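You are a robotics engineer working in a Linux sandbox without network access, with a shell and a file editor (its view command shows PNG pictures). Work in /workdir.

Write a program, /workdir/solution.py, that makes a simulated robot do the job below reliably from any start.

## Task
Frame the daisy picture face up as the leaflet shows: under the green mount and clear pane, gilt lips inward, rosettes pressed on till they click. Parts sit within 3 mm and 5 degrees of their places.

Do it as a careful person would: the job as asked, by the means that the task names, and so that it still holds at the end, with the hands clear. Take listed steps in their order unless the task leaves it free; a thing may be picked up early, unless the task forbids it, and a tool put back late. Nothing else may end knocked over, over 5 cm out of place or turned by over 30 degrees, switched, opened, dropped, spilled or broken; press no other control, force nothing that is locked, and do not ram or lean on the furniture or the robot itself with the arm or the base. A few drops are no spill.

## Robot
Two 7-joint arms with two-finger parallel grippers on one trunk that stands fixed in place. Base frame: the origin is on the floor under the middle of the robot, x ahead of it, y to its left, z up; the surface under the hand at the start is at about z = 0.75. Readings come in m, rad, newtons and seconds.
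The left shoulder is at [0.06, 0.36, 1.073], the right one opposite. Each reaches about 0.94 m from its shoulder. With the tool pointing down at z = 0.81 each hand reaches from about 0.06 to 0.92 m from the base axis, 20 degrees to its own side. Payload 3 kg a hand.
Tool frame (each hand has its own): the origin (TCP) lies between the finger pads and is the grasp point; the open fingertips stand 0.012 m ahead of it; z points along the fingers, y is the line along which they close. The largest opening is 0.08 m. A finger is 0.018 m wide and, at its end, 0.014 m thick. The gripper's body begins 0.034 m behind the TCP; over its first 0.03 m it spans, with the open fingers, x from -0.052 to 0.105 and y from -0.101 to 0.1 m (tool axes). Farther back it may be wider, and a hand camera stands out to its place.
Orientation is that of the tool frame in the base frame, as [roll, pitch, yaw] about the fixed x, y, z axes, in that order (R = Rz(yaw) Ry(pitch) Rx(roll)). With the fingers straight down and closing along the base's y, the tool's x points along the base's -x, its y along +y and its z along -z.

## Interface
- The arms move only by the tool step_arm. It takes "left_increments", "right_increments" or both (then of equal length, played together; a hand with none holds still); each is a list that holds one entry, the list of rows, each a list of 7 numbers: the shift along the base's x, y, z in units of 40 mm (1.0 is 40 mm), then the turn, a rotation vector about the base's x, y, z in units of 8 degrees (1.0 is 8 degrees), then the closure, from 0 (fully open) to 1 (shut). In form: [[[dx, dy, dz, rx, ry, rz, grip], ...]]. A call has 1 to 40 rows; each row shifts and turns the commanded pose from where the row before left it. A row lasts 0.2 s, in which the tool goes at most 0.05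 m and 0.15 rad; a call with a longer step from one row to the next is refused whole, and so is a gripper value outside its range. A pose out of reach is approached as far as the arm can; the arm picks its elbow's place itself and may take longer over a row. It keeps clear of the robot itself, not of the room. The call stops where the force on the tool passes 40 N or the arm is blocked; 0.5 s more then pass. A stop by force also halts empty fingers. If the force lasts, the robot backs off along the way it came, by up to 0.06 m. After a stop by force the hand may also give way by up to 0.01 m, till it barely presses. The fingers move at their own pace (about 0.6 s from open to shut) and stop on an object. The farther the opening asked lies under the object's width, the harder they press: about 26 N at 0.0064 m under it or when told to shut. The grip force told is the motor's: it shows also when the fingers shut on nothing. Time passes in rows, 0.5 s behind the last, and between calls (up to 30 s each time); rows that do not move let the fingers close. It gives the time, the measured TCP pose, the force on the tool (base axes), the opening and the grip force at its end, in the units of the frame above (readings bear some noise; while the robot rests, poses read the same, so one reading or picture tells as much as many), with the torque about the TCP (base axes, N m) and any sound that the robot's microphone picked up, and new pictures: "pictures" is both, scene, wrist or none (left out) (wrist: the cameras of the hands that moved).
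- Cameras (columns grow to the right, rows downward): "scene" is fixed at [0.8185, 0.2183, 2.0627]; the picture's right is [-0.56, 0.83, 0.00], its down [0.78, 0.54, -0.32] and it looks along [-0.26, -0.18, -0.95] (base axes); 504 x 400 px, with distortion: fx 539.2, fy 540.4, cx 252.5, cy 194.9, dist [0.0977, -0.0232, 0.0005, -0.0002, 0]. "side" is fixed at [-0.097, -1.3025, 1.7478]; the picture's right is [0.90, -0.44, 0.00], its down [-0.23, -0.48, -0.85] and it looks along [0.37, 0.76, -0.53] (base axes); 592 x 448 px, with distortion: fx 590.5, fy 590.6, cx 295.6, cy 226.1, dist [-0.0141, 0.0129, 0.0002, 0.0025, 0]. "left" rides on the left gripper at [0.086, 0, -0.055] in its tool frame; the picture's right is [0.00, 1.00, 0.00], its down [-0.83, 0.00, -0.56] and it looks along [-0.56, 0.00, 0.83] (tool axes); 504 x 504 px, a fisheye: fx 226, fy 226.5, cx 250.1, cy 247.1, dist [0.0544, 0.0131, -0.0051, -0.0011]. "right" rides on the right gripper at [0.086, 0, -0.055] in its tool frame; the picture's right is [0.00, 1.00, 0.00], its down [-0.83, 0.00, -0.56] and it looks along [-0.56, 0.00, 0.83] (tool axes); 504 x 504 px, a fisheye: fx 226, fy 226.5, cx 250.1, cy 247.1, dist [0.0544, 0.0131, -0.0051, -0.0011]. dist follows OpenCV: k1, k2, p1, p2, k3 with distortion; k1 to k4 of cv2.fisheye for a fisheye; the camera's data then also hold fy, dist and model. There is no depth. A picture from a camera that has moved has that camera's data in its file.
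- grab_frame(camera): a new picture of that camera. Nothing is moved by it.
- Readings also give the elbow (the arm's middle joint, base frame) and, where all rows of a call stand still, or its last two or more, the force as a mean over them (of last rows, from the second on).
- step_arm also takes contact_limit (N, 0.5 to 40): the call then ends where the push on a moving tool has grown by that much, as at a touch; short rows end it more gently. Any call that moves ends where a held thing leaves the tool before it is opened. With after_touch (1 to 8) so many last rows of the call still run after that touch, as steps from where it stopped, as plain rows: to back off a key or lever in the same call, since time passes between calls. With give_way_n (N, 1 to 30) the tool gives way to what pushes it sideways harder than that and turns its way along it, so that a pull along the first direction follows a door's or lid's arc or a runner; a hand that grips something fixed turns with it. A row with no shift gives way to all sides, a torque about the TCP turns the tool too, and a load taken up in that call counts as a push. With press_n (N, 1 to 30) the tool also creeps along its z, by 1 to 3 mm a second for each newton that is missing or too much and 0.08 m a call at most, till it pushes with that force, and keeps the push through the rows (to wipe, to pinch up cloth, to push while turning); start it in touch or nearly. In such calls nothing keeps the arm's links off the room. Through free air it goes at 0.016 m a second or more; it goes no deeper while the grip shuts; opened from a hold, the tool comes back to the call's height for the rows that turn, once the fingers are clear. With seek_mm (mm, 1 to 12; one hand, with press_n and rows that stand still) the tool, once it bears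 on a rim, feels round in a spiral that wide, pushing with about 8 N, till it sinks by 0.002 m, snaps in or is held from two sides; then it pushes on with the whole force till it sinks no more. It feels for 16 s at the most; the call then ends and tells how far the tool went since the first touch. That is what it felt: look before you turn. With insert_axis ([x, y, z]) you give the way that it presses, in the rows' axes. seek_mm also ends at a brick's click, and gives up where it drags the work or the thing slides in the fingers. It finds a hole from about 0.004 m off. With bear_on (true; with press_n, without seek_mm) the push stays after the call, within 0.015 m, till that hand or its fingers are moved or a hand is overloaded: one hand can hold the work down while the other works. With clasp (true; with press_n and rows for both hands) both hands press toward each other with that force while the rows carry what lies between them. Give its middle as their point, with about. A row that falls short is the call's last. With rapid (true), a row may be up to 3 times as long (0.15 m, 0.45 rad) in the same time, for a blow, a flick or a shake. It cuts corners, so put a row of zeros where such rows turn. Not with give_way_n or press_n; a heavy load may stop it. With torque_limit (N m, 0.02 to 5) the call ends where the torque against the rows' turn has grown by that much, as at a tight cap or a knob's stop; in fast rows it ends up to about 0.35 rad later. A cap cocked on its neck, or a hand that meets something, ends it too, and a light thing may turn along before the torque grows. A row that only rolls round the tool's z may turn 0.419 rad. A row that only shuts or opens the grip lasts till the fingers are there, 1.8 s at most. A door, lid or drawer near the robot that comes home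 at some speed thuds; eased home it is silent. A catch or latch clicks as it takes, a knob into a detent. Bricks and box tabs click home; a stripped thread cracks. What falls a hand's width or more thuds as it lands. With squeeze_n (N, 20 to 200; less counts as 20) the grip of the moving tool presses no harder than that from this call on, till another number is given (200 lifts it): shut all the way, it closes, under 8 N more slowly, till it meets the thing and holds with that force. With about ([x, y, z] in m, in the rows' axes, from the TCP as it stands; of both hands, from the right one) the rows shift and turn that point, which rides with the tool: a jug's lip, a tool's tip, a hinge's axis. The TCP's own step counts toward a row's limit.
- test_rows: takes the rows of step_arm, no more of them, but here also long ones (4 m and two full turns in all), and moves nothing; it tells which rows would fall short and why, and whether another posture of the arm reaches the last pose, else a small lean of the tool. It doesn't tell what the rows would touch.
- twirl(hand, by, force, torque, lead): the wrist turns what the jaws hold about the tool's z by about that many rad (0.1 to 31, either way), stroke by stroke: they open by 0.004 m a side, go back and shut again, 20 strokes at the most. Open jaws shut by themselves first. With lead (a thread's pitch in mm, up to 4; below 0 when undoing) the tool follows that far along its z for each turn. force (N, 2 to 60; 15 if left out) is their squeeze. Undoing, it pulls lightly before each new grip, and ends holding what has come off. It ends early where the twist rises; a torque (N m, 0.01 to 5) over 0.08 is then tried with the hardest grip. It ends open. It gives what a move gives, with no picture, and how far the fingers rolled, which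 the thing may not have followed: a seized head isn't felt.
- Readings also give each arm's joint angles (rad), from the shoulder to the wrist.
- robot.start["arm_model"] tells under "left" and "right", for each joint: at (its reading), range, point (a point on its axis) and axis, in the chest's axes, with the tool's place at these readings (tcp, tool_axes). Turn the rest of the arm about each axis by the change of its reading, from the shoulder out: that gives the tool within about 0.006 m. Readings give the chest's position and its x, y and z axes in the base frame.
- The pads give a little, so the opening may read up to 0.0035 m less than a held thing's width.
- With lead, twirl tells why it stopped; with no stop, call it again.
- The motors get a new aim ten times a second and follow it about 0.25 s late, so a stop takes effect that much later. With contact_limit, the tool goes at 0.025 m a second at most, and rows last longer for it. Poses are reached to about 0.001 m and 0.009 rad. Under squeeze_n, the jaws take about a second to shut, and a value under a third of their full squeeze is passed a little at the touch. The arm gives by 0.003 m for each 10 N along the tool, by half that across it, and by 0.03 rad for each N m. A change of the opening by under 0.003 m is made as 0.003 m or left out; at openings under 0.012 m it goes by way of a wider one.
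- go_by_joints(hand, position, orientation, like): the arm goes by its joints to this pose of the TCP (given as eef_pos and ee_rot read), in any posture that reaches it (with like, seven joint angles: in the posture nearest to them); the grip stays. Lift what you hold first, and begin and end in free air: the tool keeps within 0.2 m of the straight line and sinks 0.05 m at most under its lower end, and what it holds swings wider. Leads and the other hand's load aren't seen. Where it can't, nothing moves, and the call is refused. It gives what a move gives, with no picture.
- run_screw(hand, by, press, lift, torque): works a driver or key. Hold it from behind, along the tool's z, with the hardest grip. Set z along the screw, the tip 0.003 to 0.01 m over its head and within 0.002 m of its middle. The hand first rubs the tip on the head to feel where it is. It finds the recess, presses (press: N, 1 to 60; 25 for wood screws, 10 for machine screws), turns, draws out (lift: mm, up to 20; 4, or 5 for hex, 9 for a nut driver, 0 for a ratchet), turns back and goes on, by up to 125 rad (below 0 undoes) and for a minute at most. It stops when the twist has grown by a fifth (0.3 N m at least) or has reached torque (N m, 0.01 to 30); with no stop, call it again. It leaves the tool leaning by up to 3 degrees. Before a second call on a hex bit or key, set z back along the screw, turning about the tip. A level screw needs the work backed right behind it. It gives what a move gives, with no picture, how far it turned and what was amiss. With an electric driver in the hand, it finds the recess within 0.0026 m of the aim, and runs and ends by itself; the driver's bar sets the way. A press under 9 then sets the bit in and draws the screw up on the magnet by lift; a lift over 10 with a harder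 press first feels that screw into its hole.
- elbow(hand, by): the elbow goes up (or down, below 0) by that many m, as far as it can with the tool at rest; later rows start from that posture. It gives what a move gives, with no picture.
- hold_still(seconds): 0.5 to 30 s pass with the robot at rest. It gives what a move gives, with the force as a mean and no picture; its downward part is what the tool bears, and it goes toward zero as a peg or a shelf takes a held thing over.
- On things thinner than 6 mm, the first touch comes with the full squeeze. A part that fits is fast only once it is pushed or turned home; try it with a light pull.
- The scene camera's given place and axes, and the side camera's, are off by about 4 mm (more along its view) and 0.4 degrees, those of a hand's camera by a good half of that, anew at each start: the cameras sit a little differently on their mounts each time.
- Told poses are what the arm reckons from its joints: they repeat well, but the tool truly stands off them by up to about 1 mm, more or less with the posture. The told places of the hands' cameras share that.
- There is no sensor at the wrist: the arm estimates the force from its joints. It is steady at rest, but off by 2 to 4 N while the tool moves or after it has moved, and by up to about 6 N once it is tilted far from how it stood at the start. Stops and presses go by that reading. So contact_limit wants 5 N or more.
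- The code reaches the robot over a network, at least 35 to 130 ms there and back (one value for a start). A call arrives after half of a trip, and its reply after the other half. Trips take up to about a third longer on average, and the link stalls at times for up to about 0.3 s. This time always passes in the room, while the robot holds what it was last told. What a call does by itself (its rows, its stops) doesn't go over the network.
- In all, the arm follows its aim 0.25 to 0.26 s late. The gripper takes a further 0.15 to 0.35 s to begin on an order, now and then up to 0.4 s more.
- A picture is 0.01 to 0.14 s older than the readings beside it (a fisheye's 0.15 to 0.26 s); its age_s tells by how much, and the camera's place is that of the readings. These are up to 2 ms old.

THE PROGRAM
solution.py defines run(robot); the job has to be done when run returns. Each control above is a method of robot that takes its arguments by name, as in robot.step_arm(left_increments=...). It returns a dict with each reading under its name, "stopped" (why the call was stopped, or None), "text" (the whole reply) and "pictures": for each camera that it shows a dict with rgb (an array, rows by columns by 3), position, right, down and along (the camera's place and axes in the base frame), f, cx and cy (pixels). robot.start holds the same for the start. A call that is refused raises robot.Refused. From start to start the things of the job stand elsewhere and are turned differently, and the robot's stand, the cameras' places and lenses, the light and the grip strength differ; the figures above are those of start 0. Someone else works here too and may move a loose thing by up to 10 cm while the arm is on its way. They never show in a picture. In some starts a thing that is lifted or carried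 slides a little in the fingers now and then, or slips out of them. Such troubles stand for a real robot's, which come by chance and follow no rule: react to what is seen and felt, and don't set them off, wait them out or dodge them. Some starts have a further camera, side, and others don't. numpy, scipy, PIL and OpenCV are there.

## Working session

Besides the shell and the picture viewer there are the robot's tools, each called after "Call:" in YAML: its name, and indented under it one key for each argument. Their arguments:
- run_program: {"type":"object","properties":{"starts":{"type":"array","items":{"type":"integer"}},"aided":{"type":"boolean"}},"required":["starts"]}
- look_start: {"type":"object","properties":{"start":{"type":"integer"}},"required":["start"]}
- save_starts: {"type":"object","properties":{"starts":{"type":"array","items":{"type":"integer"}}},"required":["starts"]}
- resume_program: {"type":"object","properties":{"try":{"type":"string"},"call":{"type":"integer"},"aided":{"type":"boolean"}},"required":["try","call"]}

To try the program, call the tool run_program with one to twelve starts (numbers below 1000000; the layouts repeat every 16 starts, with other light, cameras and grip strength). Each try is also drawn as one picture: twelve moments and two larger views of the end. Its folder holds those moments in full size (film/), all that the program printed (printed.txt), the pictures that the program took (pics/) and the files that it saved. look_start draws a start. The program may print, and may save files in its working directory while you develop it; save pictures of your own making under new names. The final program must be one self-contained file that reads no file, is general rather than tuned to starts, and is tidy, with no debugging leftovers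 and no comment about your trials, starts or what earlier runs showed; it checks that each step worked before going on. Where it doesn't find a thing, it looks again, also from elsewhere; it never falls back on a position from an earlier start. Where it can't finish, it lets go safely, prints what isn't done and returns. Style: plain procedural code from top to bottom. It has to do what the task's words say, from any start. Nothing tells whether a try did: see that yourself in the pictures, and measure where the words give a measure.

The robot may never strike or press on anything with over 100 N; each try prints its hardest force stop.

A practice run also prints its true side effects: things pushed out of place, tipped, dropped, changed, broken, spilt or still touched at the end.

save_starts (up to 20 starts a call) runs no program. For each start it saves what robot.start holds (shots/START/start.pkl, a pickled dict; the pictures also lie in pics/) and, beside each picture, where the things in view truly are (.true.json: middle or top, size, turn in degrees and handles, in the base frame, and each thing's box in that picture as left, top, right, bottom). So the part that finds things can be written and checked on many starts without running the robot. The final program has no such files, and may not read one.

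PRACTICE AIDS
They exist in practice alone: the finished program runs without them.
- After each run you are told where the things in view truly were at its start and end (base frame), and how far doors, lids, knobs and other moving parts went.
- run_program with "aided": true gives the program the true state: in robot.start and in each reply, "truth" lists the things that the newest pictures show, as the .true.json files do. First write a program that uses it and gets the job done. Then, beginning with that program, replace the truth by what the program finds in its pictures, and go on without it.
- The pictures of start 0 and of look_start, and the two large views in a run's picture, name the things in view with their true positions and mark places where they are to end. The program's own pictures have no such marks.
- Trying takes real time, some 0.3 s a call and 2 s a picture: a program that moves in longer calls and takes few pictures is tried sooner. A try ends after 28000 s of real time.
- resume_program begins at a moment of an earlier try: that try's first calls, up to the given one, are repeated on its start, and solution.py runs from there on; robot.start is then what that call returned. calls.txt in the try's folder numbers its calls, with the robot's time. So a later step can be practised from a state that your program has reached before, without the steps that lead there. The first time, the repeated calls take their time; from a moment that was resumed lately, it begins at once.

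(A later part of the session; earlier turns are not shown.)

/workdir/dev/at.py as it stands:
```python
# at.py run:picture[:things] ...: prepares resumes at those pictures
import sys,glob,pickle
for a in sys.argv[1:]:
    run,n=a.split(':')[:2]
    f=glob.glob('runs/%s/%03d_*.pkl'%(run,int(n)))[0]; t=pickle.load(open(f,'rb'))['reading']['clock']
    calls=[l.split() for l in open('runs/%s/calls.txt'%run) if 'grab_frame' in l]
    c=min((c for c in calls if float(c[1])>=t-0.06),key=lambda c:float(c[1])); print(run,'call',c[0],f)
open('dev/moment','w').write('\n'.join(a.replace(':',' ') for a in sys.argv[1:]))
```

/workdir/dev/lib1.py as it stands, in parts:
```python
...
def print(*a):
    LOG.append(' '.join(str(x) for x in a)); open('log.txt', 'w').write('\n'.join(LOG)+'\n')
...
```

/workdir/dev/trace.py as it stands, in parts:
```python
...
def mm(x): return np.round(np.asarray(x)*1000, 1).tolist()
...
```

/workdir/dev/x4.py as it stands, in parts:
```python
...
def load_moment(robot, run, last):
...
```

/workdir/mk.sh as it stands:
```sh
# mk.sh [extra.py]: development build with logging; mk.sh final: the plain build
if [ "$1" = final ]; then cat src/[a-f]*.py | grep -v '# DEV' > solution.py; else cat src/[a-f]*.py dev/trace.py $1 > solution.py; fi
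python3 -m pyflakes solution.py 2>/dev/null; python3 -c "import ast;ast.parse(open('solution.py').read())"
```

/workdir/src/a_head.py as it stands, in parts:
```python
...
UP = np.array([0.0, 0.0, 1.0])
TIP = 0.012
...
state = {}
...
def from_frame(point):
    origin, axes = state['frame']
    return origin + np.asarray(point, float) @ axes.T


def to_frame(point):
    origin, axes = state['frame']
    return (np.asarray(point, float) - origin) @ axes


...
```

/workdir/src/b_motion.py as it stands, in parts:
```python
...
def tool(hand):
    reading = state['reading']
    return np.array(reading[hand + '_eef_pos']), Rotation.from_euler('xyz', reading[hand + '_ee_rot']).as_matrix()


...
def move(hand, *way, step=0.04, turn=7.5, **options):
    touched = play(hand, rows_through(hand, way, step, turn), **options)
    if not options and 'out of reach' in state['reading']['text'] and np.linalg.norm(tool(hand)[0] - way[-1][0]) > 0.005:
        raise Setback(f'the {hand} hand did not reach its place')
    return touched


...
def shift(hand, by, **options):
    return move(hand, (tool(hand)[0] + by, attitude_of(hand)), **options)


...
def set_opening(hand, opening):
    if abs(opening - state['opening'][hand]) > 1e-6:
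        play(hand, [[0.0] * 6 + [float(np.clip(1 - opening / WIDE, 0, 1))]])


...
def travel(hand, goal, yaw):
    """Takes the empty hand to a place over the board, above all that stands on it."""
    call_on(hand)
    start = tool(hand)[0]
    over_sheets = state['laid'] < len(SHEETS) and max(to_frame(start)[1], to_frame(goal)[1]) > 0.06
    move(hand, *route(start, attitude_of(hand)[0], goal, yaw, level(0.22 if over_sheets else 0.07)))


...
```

```bash
cd /workdir && cat > dev/x11.py <<'E'
def rail_at():
    t = [t for t in state['robot'].grab_frame(camera='left').get('truth') or [] if 'rail' in t['name'] and t['tilt'] > 90]
    return to_frame(t[0]['centre']) if t else None
def run(robot):
    load_moment(robot, '051_start3', 11); state['failed'] = []
    for press, step, by in ((5, 0.003, -0.09), (5, 0.003, 0.09), (9, 0.003, -0.09), (9, 0.003, 0.09), (9, 0.006, -0.09), (5, 0.006, 0.09), (5, 0.0015, -0.05)):
        p0 = rail_at(); top = from_frame([*p0[:2], 0.008]); yaw = 0
        set_opening('left', 0.03); travel('left', top + (TIP + 0.025) * UP, yaw)
        move('left', (top + (TIP - 0.01) * UP, (yaw, 0, 0)), step=0.0015, contact_limit=5)
        h0 = tool('left')[0]; r1 = rail_at()
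        move('left', *[(h0 + b, (yaw, 0, 0)) for b in [0, 0, 0, np.array([0, by, 0])]], step=step, press_n=press)
        print(press, step, 'hand', mm(tool('left')[0] - h0), 'rail', mm(r1 - p0), mm(rail_at() - r1), state['reading']['left_contact_force'], state['reading']['stopped'])
        shift('left', 0.03 * UP, step=0.012)
E
python3 dev/at.py 051_start3:11; sh mk.sh "dev/x4.py dev/x11.py"
```

```text
051_start3 call 251 runs/051_start3/011_look_at_part.pkl
```

```bash
cd /workdir && ls && cat mk.sh && wc -l src/*.py && cat dev/x11.py && cat dev/x4.py
```

```text
dev
mk.sh
mk_aided.sh
old
pics
runs
shots
solution.py
src
start0
tr.py
# mk.sh [extra.py]: development build with logging; mk.sh final: the plain build
if [ "$1" = final ]; then cat src/[a-f]*.py | grep -v '# DEV' > solution.py; else cat src/[a-f]*.py dev/trace.py $1 > solution.py; fi
python3 -m pyflakes solution.py 2>/dev/null; python3 -c "import ast;ast.parse(open('solution.py').read())"
   97 src/a_head.py
  197 src/b_motion.py
  296 src/c1_vision.py
  276 src/c2_find.py
  185 src/c3_look.py
  298 src/d_plan.py
  313 src/e_sheets.py
  241 src/f_job.py
 1903 total
def rail_at():
    t = [t for t in state['robot'].grab_frame(camera='left').get('truth') or [] if 'rail' in t['name'] and t['tilt'] > 90]
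    return to_frame(t[0]['centre']) if t else None
def run(robot):
    load_moment(robot, '051_start3', 11); state['failed'] = []
    for press, step, by in ((5, 0.003, -0.09), (5, 0.003, 0.09), (9, 0.003, -0.09), (9, 0.003, 0.09), (9, 0.006, -0.09), (5, 0.006, 0.09), (5, 0.0015, -0.05)):
        p0 = rail_at(); top = from_frame([*p0[:2], 0.008]); yaw = 0
        set_opening('left', 0.03); travel('left', top + (TIP + 0.025) * UP, yaw)
        move('left', (top + (TIP - 0.01) * UP, (yaw, 0, 0)), step=0.0015, contact_limit=5)
        h0 = tool('left')[0]; r1 = rail_at()
        move('left', *[(h0 + b, (yaw, 0, 0)) for b in [0, 0, 0, np.array([0, by, 0])]], step=step, press_n=press)
        print(press, step, 'hand', mm(tool('left')[0] - h0), 'rail', mm(r1 - p0), mm(rail_at() - r1), state['reading']['left_contact_force'], state['reading']['stopped'])
        shift('left', 0.03 * UP, step=0.012)
# resume harness: loads the state saved with the last pictures of a try
import glob, json
def load_moment(robot, run, last):
    fs = [f for f in sorted(glob.glob('/workdir/runs/%s/*.pkl' % run)) if int(f.split('/')[-1][:3]) <= last][-3:]
    views = []
    for f in fs:
        d = pickle.load(open(f, 'rb')); state.update(d['state'], reading=d['reading'], robot=robot); state.setdefault('upset', False)
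        state['frames'] = {h: (p[0], turned(heading(p[1][:, 0]))) for h, p in state['frames'].items()}; state['frame'] = state['frame'][0], turned(frame_yaw())
        views.append(balance(make_view(d['hand'], d['pic'])))
    state['reading'] = robot.hold_still(seconds=0.5)
    return views
def tell(what, hand=None):
    r = state['robot'].grab_frame(camera='scene')
    name = ('finished daisy picture', 'window mount', 'acrylic pane')[min(state['laid'], 2)]
    t = [(mm(to_frame(t['centre'])), t['yaw'], t['tilt'], t['foot_top_z']) for t in r.get('truth') or [] if t['name'] == name]
    print(what, t, *([mm(width_held(hand)), state['reading'][hand + '_contact_force']] if hand else []))
def watch(hand, point, yaw):
    state['parked'][hand] = False
    move(hand, (point, (yaw, 0, 0), WIDE))
def tell(what, hand=None):
    r = state['robot'].grab_frame(camera=hand or 'scene')
    name = ('finished daisy picture', 'window mount', 'acrylic pane')[min(state['laid'], 2)]
    t = [(mm(to_frame(t['centre'])), t['yaw'] + 90, t['tilt'], mm(np.subtract(t['foot_top_z'], level(0)))) for t in r.get('truth') or [] if t['name'] == name]
    if t: print(what, *t[0], *([mm(to_frame(tool(hand)[0])), mm(width_held(hand))] if hand else []))
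def moment_of(robot):
    def off(line):
        d = pickle.load(open(glob.glob('/workdir/runs/%s/%03d_*.pkl' % (line[0], int(line[1])))[0], 'rb'))['reading']
        return abs(d['clock'] - robot.start['clock']) + 100 * np.abs(np.subtract(d['left_eef_pos'], robot.start['left_eef_pos'])).sum()
    return min((l.split() for l in open('/workdir/dev/moment')), key=off)
```

Call:
resume_program:
  try: "051_start3"
  call: 251
  aided: true

```text
start 3: the program ran to its end; ended at 600 s after 51 calls; force stops 0; side effects: none; picture: runs/052_start3/film.png
truly, at the start (base frame, m): frame back middle [0.525, 0.07, 0.775], turned -90.0 degrees; finished daisy picture middle [0.515, 0.268, 0.851], turned 90.0 degrees; window mount middle [0.515, 0.324, 0.851], turned -90.0 degrees; acrylic pane middle [0.515, 0.368, 0.851], turned 90.0 degrees; long frame rail middle [0.628, -0.239, 0.769], turned 20.0 degrees; long frame rail middle [0.525, -0.165, 0.769], turned -90.0 degrees; short frame rail middle [0.457, -0.152, 0.769], turned -124.0 degrees; short frame rail middle [0.361, -0.208, 0.769], turned 107.0 degrees; corner rosette middle [0.396, 0.233, 0.768], turned 26.0 degrees; corner rosette middle [0.384, -0.022, 0.768], turned -180.0 degrees; corner rosette middle [0.464, -0.067, 0.768], turned 86.0 degrees; corner rosette middle [0.347, -0.114, 0.763], turned -151.0 degrees; leaflet middle [0.772, 0.07, 0.895], turned -90.0 degrees; framing drawing board middle [0.615, 0.07, 0.773], turned -90.0 degrees
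truly, at the end (base frame, m): frame back middle [0.525, 0.069, 0.775], turned -90.0 degrees; finished daisy picture middle [0.525, 0.069, 0.769], turned -90.0 degrees; window mount middle [0.525, 0.069, 0.771], turned -90.0 degrees; acrylic pane middle [0.525, 0.069, 0.773], turned -90.0 degrees; long frame rail middle [0.456, 0.069, 0.775], turned 90.0 degrees; long frame rail middle [0.628, 0.07, 0.769], turned -92.0 degrees; short frame rail middle [0.457, -0.152, 0.769], turned -124.0 degrees; short frame rail middle [0.361, -0.208, 0.769], turned 107.0 degrees; corner rosette middle [0.396, 0.233, 0.768], turned 26.0 degrees; corner rosette middle [0.384, -0.022, 0.768], turned -180.0 degrees; corner rosette middle [0.464, -0.067, 0.768], turned 86.0 degrees; corner rosette middle [0.347, -0.114, 0.763], turned -152.0 degrees; framing drawing board middle [0.615, 0.07, 0.773], turned -90.0 degrees; leaflet middle [0.772, 0.07, 0.895], turned -90.0 degrees; daisy card set middle [0.64, -0.607, 0.759], turned -93.0 degrees; teal gift box left front ear middle [0.659, -0.71, 0.751], turned to 0.0 degrees (shut 90.0, open 0.0)
truly, parts that move: teal gift box left front ear turns from 90 (shut) to 0 (open) degrees: 0 at the start, 0 to 0 on the way, 0 at the end
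5 0.003 hand [-0.2, -89.2, 0.0] rail [0.0, 0.0, 0.0] [-1.2, -45.0, 0.0] [1.0, 3.5, 3.5] None
5 0.003 hand [-0.9, 89.8, -0.1] rail [0.0, 0.0, 0.0] [1.2, 44.0, 0.0] [1.4, -0.8, 3.3] None
9 0.003 hand [1.0, -89.4, -0.1] rail [0.0, 0.0, 0.0] [-2.2, -55.0, 0.0] [-1.5, 4.3, 9.4] None
9 0.003 hand [1.3, 88.5, -0.1] rail [0.0, 0.0, 0.0] [3.2, 62.0, 0.0] [-0.1, 1.4, 8.8] None
9 0.006 hand [-0.3, -90.4, 0.1] rail [0.0, 0.0, 0.0] [-1.3, -82.0, 0.0] [1.3, 3.0, 10.0] None
5 0.006 hand [0.5, 89.2, -0.2] rail [0.0, 0.0, 0.0] [0.3, 85.0, 0.0] [1.7, -1.3, 6.4] None
5 0.0015 hand [-0.4, -51.4, 0.0] rail [0.0, 0.0, 0.0] [-0.0, -8.0, 0.0] [0.9, 3.7, 5.8] None
```

```bash
cd /workdir && cat src/a_head.py src/b_motion.py
```

```text
"""Frames the daisy picture as the leaflet shows.

The picture, the mount and the pane go into the frame's back, the long and then the short rails go
onto their pins with the gilt lips inward, and the four rosettes are pressed on till they click.

Lengths are in metres and angles in degrees. A pose is a pair (position, rotation matrix). The frame's
own axes have their origin in the middle of the back's plate, x toward the leaflet and y toward the rack.
"""
from itertools import chain, islice, product

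import cv2
import numpy as np
from scipy.optimize import least_squares, linprog
from scipy.spatial.transform import Rotation

# The robot.
HANDS = ('left', 'right')
SHOULDER = {'left': np.array([0.06, 0.36]), 'right': np.array([0.06, -0.36])}
SIDE = {'left': 1, 'right': -1}
DOWN = np.diag([-1.0, 1.0, -1.0])
UP = np.array([0.0, 0.0, 1.0])
TIP = 0.012
NEAREST, FARTHEST = 0.27, 0.785
WIDE, HANDS_APART = 0.08, 0.05
UPRIGHT_ARM = [-0.5, -0.46, 0.0, 2.6, 0.0, 1.0, -0.5]

# The kit. Heights count from the top of the back's plate.
TABLE, BOARD, PIN, BLOCK, PEG, RACK = -0.018, -0.006, 0.007, 0.014, 0.020, 0.027
BOARD_MIDDLE, BOARD_HALF = np.array([0.09, 0.0]), np.array([0.26, 0.33])
SHEET = np.array([0.128, 0.168, 0.002])
PLAY, BAND, SLOPE = 0.001, 0.014, 42
SHEETS = (('picture', 0.197), ('mount', 0.258), ('pane', 0.297))
SIZE = {'long rail': np.array([0.155, 0.022, 0.014]), 'short rail': np.array([0.115, 0.022, 0.014]),
        'rosette': np.array([0.029, 0.029, 0.012])}
SEATS = {'long rail': [(0.069, 0, 0.007, 90), (-0.069, 0, 0.007, -90)],
         'short rail': [(0, 0.089, 0.007, 180), (0, -0.089, 0.007, 0)],
         'rosette': [(x, y, 0.021, 0) for x in (0.07, -0.07) for y in (0.09, -0.09)]}
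# The rolls about its length in which a rail comes to rest: how much higher its middle then lies, and how rare that is.
POSTURES = {0: (0.0, 0.0), -43: (0.0005, 0.03), 180: (0.0, 0.03), 80: (0.003, 0.08)}

MOST_STEPS, MOST_SETBACKS = 120, 12

# What is known of the robot and the room while the program runs.
state = {}


class Setback(Exception):
    """A step did not work out."""


def turned(yaw, pitch=0.0, roll=0.0):
    return Rotation.from_euler('ZYX', [yaw, pitch, roll], degrees=True).as_matrix()


def heading(vector):
    return np.degrees(np.arctan2(vector[1], vector[0]))


def wrapped(angle):
    return (angle + 180) % 360 - 180


def lean(part):
    return np.degrees(np.arccos(np.clip(part['R'][2, 2], -1, 1)))


def from_frame(point):
    origin, axes = state['frame']
    return origin + np.asarray(point, float) @ axes.T


def to_frame(point):
    origin, axes = state['frame']
    return (np.asarray(point, float) - origin) @ axes


def frame_yaw():
    return heading(state['frame'][1][:, 0])


def level(height):
    return state['frame'][0][2] + height


def past_rim(point, inset=0.0):
    """The way from the board's outline out to a point, in the frame's axes; none for a point over the board."""
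    offset = to_frame(point)[:2] - BOARD_MIDDLE
    return offset - np.clip(offset, inset - BOARD_HALF, BOARD_HALF - inset)


def at_seat(kind, seat):
    return {'kind': kind, 'p': from_frame(seat[:3]), 'R': turned(frame_yaw() + seat[3])}


def seated():
    """The rails and rosettes that are in their places."""
    return [at_seat(kind, seat) for kind, seats in SEATS.items() for seat in seats if seat not in state['free'][kind]]
# ---------------------------------------------------------------- moving the arms
# A hand's attitude is (yaw, pitch, roll) counted from fingers straight down, camera toward the robot.

def tool(hand):
    reading = state['reading']
    return np.array(reading[hand + '_eef_pos']), Rotation.from_euler('xyz', reading[hand + '_ee_rot']).as_matrix()


def other_hand(hand):
    return 'left' if hand == 'right' else 'right'


def tool_axes(attitude):
    return turned(*attitude) @ DOWN


def wrist_turn(hand, position, yaw):
    """How far the wrist stands from the middle of its range at this yaw."""
    return wrapped(yaw - heading(position[:2] - SHOULDER[hand]) + 45 * SIDE[hand])


def unwound(hand, position, attitude):
    """The same attitude, with the yaw counted through the wrist's range."""
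    middle = heading(position[:2] - SHOULDER[hand]) - 45 * SIDE[hand]
    return np.array([middle + wrist_turn(hand, position, attitude[0]), *attitude[1:]])


def attitude_from(axes):
    return Rotation.from_matrix(axes @ DOWN).as_euler('ZYX', degrees=True)


def attitude_of(hand):
    position, axes = tool(hand)
    return unwound(hand, position, attitude_from(axes))


def hand_for(held, point, axes):
    """The hand's pose that brings what it holds to a pose."""
    hand_axes = axes @ held[1].T
    return point - hand_axes @ held[0], attitude_from(hand_axes)


def within_reach(hand, position, yaw):
    distance = np.linalg.norm(position[:2] - SHOULDER[hand])
    return NEAREST <= distance <= FARTHEST and abs(wrist_turn(hand, position, yaw)) <= 150


def width_held(hand):
    return state['reading'][hand + '_opening']


def rows_through(hand, way, step, turn):
    """Rows from where the hand is through waypoints (position, attitude) or (position, attitude, opening)."""
    position, attitude, opening = tool(hand)[0], attitude_of(hand), state['opening'][hand]
    rows = []
    for waypoint in way:
        shift = waypoint[0] - position
        swing = unwound(hand, waypoint[0], waypoint[1]) - attitude
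        spread = waypoint[2] - opening if len(waypoint) > 2 else 0.0
        count = int(np.ceil(max(np.linalg.norm(shift) / step, np.hypot(abs(swing[0]) + abs(swing[2]), swing[1]) / turn, 1)))
        for _ in range(count):
            spin = Rotation.from_matrix(turned(*(attitude + swing / count)) @ turned(*attitude).T)
            position, attitude, opening = position + shift / count, attitude + swing / count, opening + spread / count
            row = [*(shift / count / 0.04), *(spin.as_rotvec(degrees=True) / 8), np.clip(1 - opening / WIDE, 0, 1)]
            rows.append([float(value) for value in row])
    return rows


def play(hand, rows, **options):
    """Runs the rows and tells whether a touch ended them early."""
    for first in range(0, len(rows), 40):
        batch = rows[first:first + 40]
        reading = state['reading'] = state['robot'].step_arm(**{hand + '_increments': [batch]}, **options)
        state['opening'][hand] = WIDE * (1 - batch[-1][6])
        state['clicked'] |= 'snap' in reading['text'] or 'click' in reading['text']
        if reading['stopped']:
            if 'left the tool' in reading['stopped']:
                raise Setback('the part slipped out of the fingers')
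            if 'contact_limit' not in options and 'press_n' not in options:
                raise Setback(f"the {hand} hand was stopped: {reading['stopped']}")
            return True
    return False


def move(hand, *way, step=0.04, turn=7.5, **options):
    touched = play(hand, rows_through(hand, way, step, turn), **options)
    if not options and 'out of reach' in state['reading']['text'] and np.linalg.norm(tool(hand)[0] - way[-1][0]) > 0.005:
        raise Setback(f'the {hand} hand did not reach its place')
    return touched


def arm_follows(hand, way):
    verdict = state['robot'].test_rows(**{hand + '_increments': [rows_through(hand, way, 1.0, 60)]})
    return 'fall short' not in verdict['text']


def shift(hand, by, **options):
    return move(hand, (tool(hand)[0] + by, attitude_of(hand)), **options)


def settle(hand, position, attitude):
    """Takes out what is left of the error after a move."""
    for _ in range(2):
        off = np.abs(tool(hand)[0] - position).max()
        askew = np.abs(wrapped(attitude_of(hand) - attitude)).max()
        if off < 0.0004 and askew < 0.2:
            return
        move(hand, (position, attitude), step=0.005, turn=2)


def comes_down(hand, pose, step):
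    """Lowers the hand gently and tells whether nothing was in the way."""
    return any(not move(hand, pose, step=step, contact_limit=7) or tool(hand)[0][2] < pose[0][2] + 0.002 for _ in range(2))


def set_opening(hand, opening):
    if abs(opening - state['opening'][hand]) > 1e-6:
        play(hand, [[0.0] * 6 + [float(np.clip(1 - opening / WIDE, 0, 1))]])


def route(start, start_yaw, goal, goal_yaw, height):
    """Waypoints from one place to another at a height, turning only where the leaflet leaves room."""
    def clear_of_leaflet(point):
        x, y, _ = to_frame(point)
        return np.array([*from_frame([min(x, 0.02), y, 0])[:2], point[2]])

    above_start, above_goal = np.array([*start[:2], max(height, start[2])]), np.array([*goal[:2], max(height, goal[2])])
    leave, arrive = clear_of_leaflet(above_start), clear_of_leaflet(above_goal)
    way = [(above_start, start_yaw), (leave, start_yaw), (0.75 * leave + 0.25 * arrive, start_yaw),
           (0.25 * leave + 0.75 * arrive, goal_yaw), (arrive, goal_yaw), (above_goal, goal_yaw), (goal, goal_yaw)]
    before = [start] + [point for point, _ in way]
    return [(point, (yaw, 0, 0)) for (point, yaw), last in zip(way, before)
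            if np.linalg.norm(point - last) > 1e-6 or point is goal]


def park(hand):
    """Lifts the open hand, takes it out of the way and sets the arm upright."""
    if state['parked'][hand]:
        return
    position, attitude = tool(hand)[0], attitude_of(hand)
    rest = np.array([0.40, 0.55 * SIDE[hand], 1.05])
    outward = position[:2] - SHOULDER[hand]
    drawn_in = SHOULDER[hand] + outward * np.clip(np.linalg.norm(outward), 0.35, 0.7) / np.linalg.norm(outward)
    play(hand, rows_through(hand, [(np.array([*position[:2], max(position[2], 0.87)]), attitude),
                                   (np.array([*drawn_in, rest[2]]), attitude, WIDE), (rest, (0, 0, 0))], 0.045, 7.5))
    reading = state['reading']
    if abs(reading[hand + '_joint angles'][2]) > 0.3:
        state['reading'] = state['robot'].go_by_joints(hand=hand, position=reading[hand + '_eef_pos'],
                                                       orientation=reading[hand + '_ee_rot'], like=UPRIGHT_ARM)
    state['parked'][hand] = True


def untwist():
    """Parks an arm whose shoulder has wound itself toward the end of its range."""
    for hand in HANDS:
        if abs(state['reading'][hand + '_joint angles'][0]) > 1.7:
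            park(hand)


def call_on(hand):
    """Gives the board to one hand."""
    park(other_hand(hand))
    state['parked'][hand] = False
    state['frame'] = state['frames'].get(hand, state['frame'])


def travel(hand, goal, yaw):
    """Takes the empty hand to a place over the board, above all that stands on it."""
    call_on(hand)
    start = tool(hand)[0]
    over_sheets = state['laid'] < len(SHEETS) and max(to_frame(start)[1], to_frame(goal)[1]) > 0.06
    move(hand, *route(start, attitude_of(hand)[0], goal, yaw, level(0.22 if over_sheets else 0.07)))


def feel_height(hand, point, yaw, doubt=0.002):
    """Comes down on a point with shut fingers and tells how much higher its surface lies than expected."""
    set_opening(hand, 0)
    travel(hand, point + (TIP + 0.025) * UP, yaw)
    for limit in (6, 10):
        move(hand, (point + (TIP - 0.006 - doubt) * UP, (yaw, 0, 0)), step=0.0015, contact_limit=limit)
        excess = tool(hand)[0][2] - TIP - point[2]
        if excess < doubt:
            break
    shift(hand, 0.03 * UP, step=0.015)
    return excess


def slide(hand, top, path, yaw, opening):
    """Bears on something with the fingertips and draws it through a path of offsets from there."""
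    call_on(hand)
    set_opening(hand, opening)
    travel(hand, top + (TIP + 0.025) * UP, yaw)
    move(hand, (top + (TIP - 0.01) * UP, (yaw, 0, 0)), step=0.0015, contact_limit=5)
    move(hand, *[(tool(hand)[0] + by, (yaw, 0, 0)) for by in [0, 0, 0, *path]], step=0.003, press_n=5)
    shift(hand, 0.03 * UP, step=0.012)
```

```bash
cd /workdir && cat src/f_job.py src/c3_look.py
```

```text
# ---------------------------------------------------------------- the rails and the rosettes

def check_held(hand, part):
    _, width, thickness = SIZE[part['kind']]
    if not (thickness if is_tilted(part) else width) - 0.004 < width_held(hand) < width + 0.004:
        set_opening(hand, approach_opening(part['kind']))
        raise Setback(f"the fingers did not shut on the {part['kind']}")


def pick_up(plan):
    """Takes the part and lifts it; gives the height to carry it at."""
    hand, part, grasp = plan['hand'], plan['part'], plan['grasp']
    position, attitude = grasp['position'], (grasp['yaw'], 0, 0)
    set_opening(hand, approach_opening(part['kind']))
    above = np.array([*position[:2], part['p'][2] + half_height(part) + TIP + 0.006])
    travel(hand, above + 0.015 * UP, grasp['yaw'])
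    move(hand, (above, attitude), step=0.005, contact_limit=8)
    settle(hand, above, attitude)
    move(hand, (position, attitude), step=0.003, contact_limit=8)
    if tool(hand)[0][2] > position[2] + 0.002:
        raise Setback(f"the fingers met something beside the {part['kind']}")
    set_opening(hand, 0)
    check_held(hand, part)
    plan['grasp'] = grasp = dict(grasp, position=np.array([*position[:2], tool(hand)[0][2]]))
    height = carry_height(part, grasp)
    shift(hand, (height - position[2]) * UP, step=0.01)
    return height


def carry(hand, position, yaw, height):
    """Takes what the hand holds to over a place."""
    move(hand, *route(tool(hand)[0], attitude_of(hand)[0], np.array([*position[:2], height]), yaw, height), step=0.025)


def let_go(hand, kind):
    set_opening(hand, approach_opening(kind))
    shift(hand, 0.035 * UP, step=0.012)


def set_down(hand, kind, position, yaw, height):
    carry(hand, position, yaw, height)
    move(hand, (position + 0.01 * UP, (yaw, 0, 0)), step=0.008)
    move(hand, (position - 0.006 * UP, (yaw, 0, 0)), step=0.0015, contact_limit=5)
    let_go(hand, kind)


def put_down(plan, height):
    """Lays the held part on a free spot of the board."""
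    part = plan['part']
    goal, yaw = carried_to(part, plan['grasp'], plan['point'], plan['turn'])
    set_down(plan['hand'], part['kind'], goal + (half_height(part) - SIZE[part['kind']][2] / 2) * UP, yaw, height)
    part.update(p=plan['point'], R=turned(plan['turn'] + heading(part['R'][:, 0])), seen_by=set())


def lay_down(plan):
    put_down(plan, pick_up(plan))


def turn_over(plan):
    """Holds a part out sideways, takes it over from the far side with the other hand, and lays it down face up."""
    part, giver, taker = plan['part'], plan['hand'], plan['then']['hand']
    pick_up(plan)
    in_giver, in_taker = (tool_axes((grasp['yaw'], 0, 0)).T @ (part['p'] - grasp['position']) for grasp in (plan['grasp'], plan['then']['grasp']))
    crossed = 45 if part['kind'] == 'rosette' else 0
    facing = {hand: (0, crossed * SIDE[hand], -90 * SIDE[hand]) for hand in HANDS}
    meeting, opening = np.array([state['frame'][0][0] - 0.04, 0, level(0.17)]), approach_opening(part['kind']) + 0.008
    carry(giver, meeting, 0, meeting[2])
    move(giver, (meeting, facing[giver]), turn=5)
    settle(giver, meeting, facing[giver])
    position = meeting + tool_axes(facing[giver]) @ in_giver - tool_axes(facing[taker]) @ in_taker
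    apart = {hand: np.array([0, 0.1 * SIDE[hand], 0]) for hand in HANDS}
    state['parked'][taker] = False
    move(taker, (position + 2 * apart[taker], facing[taker], opening), (position + 0.3 * apart[taker], facing[taker]))
    move(taker, (position, facing[taker]), step=0.004, contact_limit=9)
    set_opening(taker, 0)
    note('  handover', mm(tool(taker)[0] - position), mm(width_held(taker)), state['reading'][taker + '_contact_force'])  # DEV
    taken = abs(width_held(taker) - SIZE[part['kind']][1]) < 0.004
    holder, idle = (taker, giver) if taken else (giver, taker)
    set_opening(idle, opening)
    shift(idle, 0.3 * apart[idle], step=0.005)
    shift(idle, apart[idle])
    call_on(holder)
    move(holder, (meeting, (0, 0, 0)), turn=5)
    put_down(dict(plan['then'], hand=holder, grasp=plan['then']['grasp'] if taken else plan['grasp']), level(0.08))


def drag(plan):
    part, grasp = plan['part'], plan['grasp']
    slide(plan['hand'], grasp['position'] - TIP * UP, plan['path'], grasp['yaw'], plan['opening'])
    part.update(p=plan['point'], seen_by=set())
    state['failed'].append((plan['hand'], grasp))


def lower_rail(plan, held):
    """Lowers one end between the corner blocks, draws it up to its block, levels the rail and sets it on its pins."""
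    hand, seat, length = plan['hand'], plan['seat'], SIZE[plan['part']['kind']][0]
    centre, axes = from_frame(seat[:3]), turned(frame_yaw() + seat[3])
    end = 1 if held[1][:, 0] @ held[0] <= 0 else -1
    heel = np.array([end * length / 2, 0, -0.007])

    def pose(gap, height, raised=0.0):
        tilted = axes @ turned(0, end * np.degrees(raised / length))
        return hand_for(held, centre + axes @ (heel + [end * (0.0005 - gap), 0, height]) - tilted @ heel, tilted)

    move(hand, pose(0.0045, PEG + 0.004, 0.013), step=0.005, turn=3)
    settle(hand, *pose(0.0045, PEG + 0.004, 0.013))
    if not comes_down(hand, pose(0.0045, BLOCK - 0.003, 0.013), 0.002):
        return False
    move(hand, pose(-0.0015, BLOCK - 0.003, 0.013), pose(-0.0015, BLOCK - 0.003), pose(0.0005, BLOCK - 0.004), step=0.0015, turn=1)
    lowest = max(0.0, len(SHEETS) * SHEET[2] + 0.0005 - (pose(0.0005, 0)[0][2] - TIP - level(0)))
    return comes_down(hand, pose(0.0005, lowest), 0.001)


def press_rosette(plan, held):
    """Sets the rosette on its peg and presses it till it clicks."""
    hand = plan['hand']
    attitude = (attitude_of(hand)[0], 0, 0)
    position = from_frame(plan['seat'][:3]) - tool_axes(attitude) @ held[0]
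    state['clicked'] = False
    move(hand, (position + 0.012 * UP, attitude), step=0.005)
    settle(hand, position + 0.012 * UP, attitude)
    move(hand, (position - 0.002 * UP, attitude), step=0.001, contact_limit=6)
    if not state['clicked']:
        play(hand, [[0.0] * 6 + [1.0]] * 5, press_n=28, seek_mm=4)
    return state['clicked']


def is_home(plan, yaw):
    """Feels whether a part is down on its seat, and if so counts it as done."""
    part, seat = plan['part'], plan['seat']
    if abs(feel_height(plan['hand'], from_frame(seat[:3]) + SIZE[part['kind']][2] / 2 * UP, yaw)) > 0.002:
        return False
    state['free'][part['kind']].remove(seat)
    state['loose'] = [other for other in state['loose'] if other is not part]
    return True


def put_on(plan):
    """Brings a part to its seat and feels that it is down; one that will not go on is put back."""
    hand, part, kind = plan['hand'], plan['part'], plan['part']['kind']
    height = pick_up(plan)
    position, yaw = carried_to(part, plan['grasp'], plan['point'], plan['turn'])
    for _ in range(3):
        carry(hand, position, yaw, height)
        if (press_rosette if kind == 'rosette' else lower_rail)(plan, look_at_held(plan)):
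            break
    else:
        set_down(hand, kind, plan['grasp']['position'], plan['grasp']['yaw'], height)
        raise Setback(f'the {kind} does not go on')
    let_go(hand, kind)
    if not is_home(plan, yaw):
        raise Setback(f'the {kind} is not down on its seat')


def press_home(plan):
    """Presses on a rosette that has come to sit on its peg."""
    hand, position, yaw = plan['hand'], plan['grasp']['position'], plan['grasp']['yaw']
    set_opening(hand, 0)
    travel(hand, position + 0.025 * UP, yaw)
    move(hand, (position - 0.003 * UP, (yaw, 0, 0)), step=0.0015, contact_limit=6)
    play(hand, [[0.0] * 6 + [1.0]] * 10, press_n=28)
    shift(hand, 0.03 * UP, step=0.012)
    if not is_home(plan, yaw):
        plan['part'].update(pressed=True, seen_by=set())


def fit_next(kind):
    """Takes one step toward seating the parts of one kind."""
    plan = choose(kind)
    state['failed'].append((plan['hand'], plan['grasp']))
    if plan['hand'] in plan['part']['seen_by']:
        plan['action'](plan)
        untwist()
    else:
        look_at_part(plan['hand'], plan['part'], plan['grasp'])
    state['failed'].pop()


# ---------------------------------------------------------------- the job

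def withdraw():
    """Sets down whatever is still held, lets go and takes the hands away."""
    for hand in HANDS:
        if state['parked'][hand]:
            continue
        try:
            if state['opening'][hand] == 0 and width_held(hand) > 0.001:
                shift(hand, (level(TABLE) + TIP - tool(hand)[0][2]) * UP, step=0.004, contact_limit=5)
                set_opening(hand, width_held(hand) + 0.008)
            park(hand)
        except (Setback, state['robot'].Refused) as setback:
            print('While withdrawing:', setback)


def still_to_do():
    sheets = [name for name, _ in SHEETS[state['laid']:]]
    return sheets + [kind for kind, seats in state['free'].items() for _ in seats]


def next_step():
    if 'right' not in state['frames']:
        find_frame('right')
    elif 'left' not in state['frames']:
        find_frame('left')
    elif state['upset']:
        check_frame()
        state.update(upset=False, surveyed=False)
    elif state['laid'] < len(SHEETS):
        put_in_sheet()
        untwist()
    elif not state['surveyed']:
        survey()
        untwist()
    else:
        fit_next(still_to_do()[0])


def work():
    """Goes on step by step, looking afresh after each setback, till the job is done or too much has gone wrong."""
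    setbacks = 0
    for _ in range(MOST_STEPS):
        if not still_to_do() or setbacks > MOST_SETBACKS:
            return
        try:
            next_step()
        except (Setback, state['robot'].Refused) as setback:
            print('Setback:', setback)
            setbacks += 1
            state['upset'] = True
            withdraw()


def run(robot):
    state.update(robot=robot, reading=robot.start, opening=dict.fromkeys(HANDS, WIDE), parked=dict.fromkeys(HANDS, False),
                 clicked=False, mount={}, board_colour={}, frame=None, frames={}, laid=0, surveyed=False, upset=False,
                 loose=[], failed=[], free={kind: list(seats) for kind, seats in SEATS.items()})
    work()
    withdraw()
    print('Not put in place: ' + ', '.join(still_to_do()) if still_to_do() else 'The picture is framed.')


# ---------------------------------------------------------------- looking

NUDGED = (0.002, 0.002, 0.0003, FIRM, FIRM, 0.7)
LOOKOUTS = ((0.52, 0.06, 1.04), (0.42, 0.16, 1.08), (0.62, -0.04, 1.08))
ROUNDS = (
    (('left', -0.04, 0.27, 0), ('left', -0.04, 0.05, -60), ('right', -0.04, -0.1, 0), ('right', -0.04, -0.32, 0), ('right', 0, -0.2, 90)),
    (('right', -0.06, -0.42, 45), ('right', -0.12, -0.12, 120), ('right', 0.02, 0.02, 0),
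     ('left', -0.12, 0.08, -120), ('left', 0.02, 0.2, -90), ('left', -0.06, 0.42, -45)))


def snap(hand):
    state['reading'] = state['robot'].hold_still(seconds=0.5)
    return make_view(hand, state['robot'].grab_frame(camera=hand)['pictures'][hand])


def look_from(hand, point, yaw):
    """A picture from as near to a place as the hand gets with ease."""
    outward = point[:2] - SHOULDER[hand]
    distance = np.linalg.norm(outward)
    travel(hand, np.array([*(SHOULDER[hand] + outward * np.clip(distance, 0.36, 0.77) / distance), point[2]]), yaw)
    return balance(snap(hand))


def find_frame(hand):
    """Finds the frame's back, feels how high its plate lies and corrects the hand's camera on its outline."""
    call_on(hand)
    state['mount'][hand] = np.zeros(6)
    for x, y, z in LOOKOUTS:
        move(hand, (np.array([x, y * SIDE[hand], z]), (0, 0, 0), WIDE))
        view = snap(hand)
        state['frame'] = spot_back(view)
        state['frame'], share = fit([balance(view)], [back()], fixtures(), (0.01, 0.01, 0.005, FIRM, FIRM, 4), (8, 4, 2))
        if share > 0.7:
            break
    else:
        raise Setback("the frame's back is not to be seen")
    yaws = frame_yaw() + SIDE[hand] * np.array([20, -70, -160])
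    views = [look_from(hand, from_frame([0, 0, 0.085]) + 0.035 * turned(yaw)[:, 0], yaw) for yaw in yaws]
    plate = from_frame([0, 0, feel_height(hand, from_frame([0, 0, 0]), yaws[-1], 0.015)])
    pose, share = fit(views, [(SHAPE['back'], plate, state['frame'][1])], fixtures(),
                      (0.01, 0.01, FIRM, FIRM, FIRM, 3), (14, 7, 3, 2), (0.004, 0.5))
    if share < 0.6:
        raise Setback("the frame's back does not show clearly")
    state['frame'] = state['frames'][hand] = pose


def follow_frame(view, others, doubt=NUDGED, spans=(6, 3, 2)):
    """Keeps the frame's pose true to a picture, as the board may have been nudged."""
    targets = [back()] + [body(part) for part in seated()]
    (origin, axes), share = fit([view], targets, fixtures() + laid_sheets() + others, doubt, spans)
    if share > 0.4:
        by, turn = origin - state['frame'][0], turned(heading(axes[:, 0]) - frame_yaw())
        state['frames'] = {hand: (pose[0] + by, turn @ pose[1]) for hand, pose in state['frames'].items()}
        state['frame'] = origin, axes


def check_frame():
    """Looks at the frame from above, in case the board has been pushed."""
    call_on('left')
    set_opening('left', WIDE)
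    for height in (0.2, 0.11):
        follow_frame(look_from('left', from_frame([0.02, 0, height]), frame_yaw()), [], (0.01, 0.01, FIRM, FIRM, FIRM, 2), (14, 7, 3, 2))


def find_racked_sheet(slot):
    """The pose of the sheet that stands in a slot, or None."""
    set_opening('left', WIDE)
    shape, middle, axes = racked_sheet(slot)
    for x, y, z in ((0.04, -0.07, 0.225), (0.0, -0.1, 0.2), (-0.04, -0.06, 0.24)):
        view = look_from('left', from_frame([x, slot + y, z]), frame_yaw())
        for off in (0, 0.015, -0.015, 0.03, -0.03):
            sheet = (shape, middle + off * axes[:, 0], axes)
            pose, share = fit([view], [sheet], fixtures(), (0.01, FIRM, 0.002, 2, FIRM, FIRM), (12, 6, 3, 2))
            if share > 0.65 and abs(pose[1][2, 2]) < 0.1:
                return pose
    return None


def fit_fallen_sheet(views, guess):
    """Fits of a sheet near a guess, as it is and as it would rest; over the frame, a pose that cannot rest is rated down."""
    fits = []
    for start, doubt in ((guess, (0.005, 0.005, 0.005, 3, 3, 3)), (resting(*guess, np.zeros(3), 0.0015)[0], (0.005, 0.005, 0.001, 0.5, 0.5, 3))):
        pose, share = fit(views, [next_sheet(*start)], fixtures(), doubt, (6, 3, 2))
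        if np.linalg.norm(to_frame(pose[0])) < 0.06:
            rests = [resting(*pose, np.zeros(3), inset)[0] for inset in (0.003, 0)]
            off = min(np.abs(edge_points([next_sheet(*rest)]) - edge_points([next_sheet(*pose)]))[:, 2].max() for rest in rests)
            share -= np.clip(25 * (off - 0.002), 0, 0.2)
        if all(np.linalg.norm(pose[0] - other) > 0.005 for _, other, _ in laid_sheets() + waiting_sheets()):
            fits.append((share, *pose))
    return fits


def find_fallen_sheet():
    """The pose of the sheet that has left the rack but is not in the frame, or None."""
    call_on('left')
    set_opening('left', WIDE)
    views, guesses = [], []
    for places, needed in ((((0.04, 0.34), (0.04, 0.2), (0.04, 0.04)), 0.86), (((-0.04, -0.08), (-0.06, 0.14), (-0.04, 0.44)), 0.62)):
        views += [look_from('left', from_frame([x, y, 0.24]), frame_yaw()) for x, y in places]
        guesses += spot_sheet(views)[:8]
        share, middle, axes = best_of([found for guess in guesses for found in fit_fallen_sheet(views, guess)] + [(0, None, None)])
        note('  fallen', '%.2f 0' % share, *([mm(to_frame(middle)), np.round(Rotation.from_matrix(axes).as_euler('ZYX', degrees=True), 1)] if share else []))  # DEV
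        if share > needed:
            return middle, axes @ turned(0 if axes[:, 0] @ state['frame'][1][:, 0] > 0 else 180)
    return None


def fit_held_sheet(view, middle, axes, edge):
    """The pose of a sheet that may have slid in the fingers, and the share of its outline seen."""
    slides = [axes @ turned(edge) @ [x, y, 0] for x in (0, 0.009, -0.009) for y in (0, -0.007, -0.014, -0.021, 0.007)]
    fits = [fit([view], [next_sheet(middle + by, axes)], fixtures(), (0.004, 0.004, 0.0005, 0.2, 0.2, 3), (12, 6, 3, 2)) for by in slides]
    return max(fits, key=lambda found: found[1])


def look_at_held_sheet(hand, held, edge):
    """Measures with the other hand's camera how a hand holds the sheet that hangs over the frame."""
    (position, axes), other = tool(hand), other_hand(hand)
    expected, frame = (position + axes @ held[0], axes @ held[1] @ turned(-edge)), state['frames'][other]
    state['parked'][other] = False
    for x, z in ((0.0, 0.23), (0.04, 0.26)):
        move(other, (from_frame([x, 0.15 * SIDE[other], z]), (frame_yaw() - SIDE[other] * (90 + edge % 180 / 2), 0, 0), WIDE))
        view = balance(snap(other))
        view['gripper'] += gripper_of(hand)
        hiding = fixtures() + laid_sheets() + [next_sheet(expected[0] + frame[0] - state['frame'][0], expected[1])]
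        frame, _ = fit([view], [(SHAPE['back'], *frame)], hiding, NUDGED, (6, 3, 2))
        offset = frame[0] - state['frame'][0]
        (middle, own), share = fit_held_sheet(view, expected[0] + offset, expected[1], edge)
        note('  sheet in hand', '%.2f' % share, mm(turned(-edge) @ expected[1].T @ (middle - offset - expected[0])), np.round(Rotation.from_matrix(expected[1].T @ own).as_rotvec(degrees=True), 1), mm(offset))  # DEV
        if share > 0.65:
            break
    park(other)
    check_sheet_held(hand)
    slid = np.abs(edge_points([next_sheet(middle - offset, own)]) - edge_points([next_sheet(*expected)])).max() > 0.003
    return (axes.T @ (middle - offset - position), axes.T @ own @ turned(edge)) if slid and share > 0.5 else held


def survey():
    """Looks over the board till all the loose parts are found, from further places if need be."""
    views = []
    for places in ROUNDS:
        for hand, x, y, yaw in places:
            call_on(hand)
            set_opening(hand, WIDE)
            views.append(look_from(hand, from_frame([x, y, 0.17]), frame_yaw() + yaw))
        pick_out_parts(views)
        if not missing_kinds():
            break
    state['surveyed'] = True


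def look_at_part(hand, part, grasp):
    """Measures a part from close by, just before it is taken."""
    call_on(hand)
    set_opening(hand, 0.06)
    across = turned(grasp['yaw'])[:, 1]
    aside = -0.05 * np.sign(across @ (part['p'] - state['frame'][0])) * across
    views = [look_from(hand, grasp['position'] + offset, grasp['yaw']) for offset in (aside + 0.09 * UP, 0.05 * UP)]
    face_up = dict(part, **fit_part(part, views, [roll for roll in POSTURES if roll != 180]))
    holes = any((shows_peg_hole if part['kind'] == 'rosette' else shows_pin_hole)(view, face_up) for view in views)
    part.update(fit_part(part, views, [180]) if holes else face_up)
    still_there = fit(views[-1:], [body(part)], surroundings(part), [FIRM] * 6, (2,))[1] > 0.4
    if part['share'] < 0.55 or not still_there:
        raise Setback(f"the {part['kind']} is not where it was seen")
    part['seen_by'].add(hand)


def look_at_held(plan):
    """Measures the frame and the part that hangs over it in one picture; gives the part's pose in the tool's axes."""
    hand, part, grasp = plan['hand'], plan['part'], plan['grasp']
    view, (position, axes) = balance(snap(hand)), tool(hand)
    turn = axes @ tool_axes((grasp['yaw'], 0, 0)).T
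    middle, own = position + turn @ (part['p'] - grasp['position']), turn @ part['R']
    if part['kind'] == 'rosette':
        own, doubt = axes @ DOWN, (0.0005, 0.001, 0.003, FIRM, FIRM, FIRM)
    else:
        doubt = (0.001, 0.001, 0.003, FIRM, 1.5, 0.7)
    pose, share = fit([view], [(SHAPE[part['kind']], middle, own)], surroundings(part), doubt, (10, 5, 2.5, 2))
    if share < 0.4:
        raise Setback(f"the {part['kind']} does not show in the fingers")
    half = SIZE[part['kind']] / 2 + 0.001
    loose = [body(other) for other in state['loose'] if other is not part]
    follow_frame(view, loose + [([box((0, 0), half[:2], -half[2], half[2], MASKED)], *pose)])
    return axes.T @ (pose[0] - position), axes.T @ pose[1]
```

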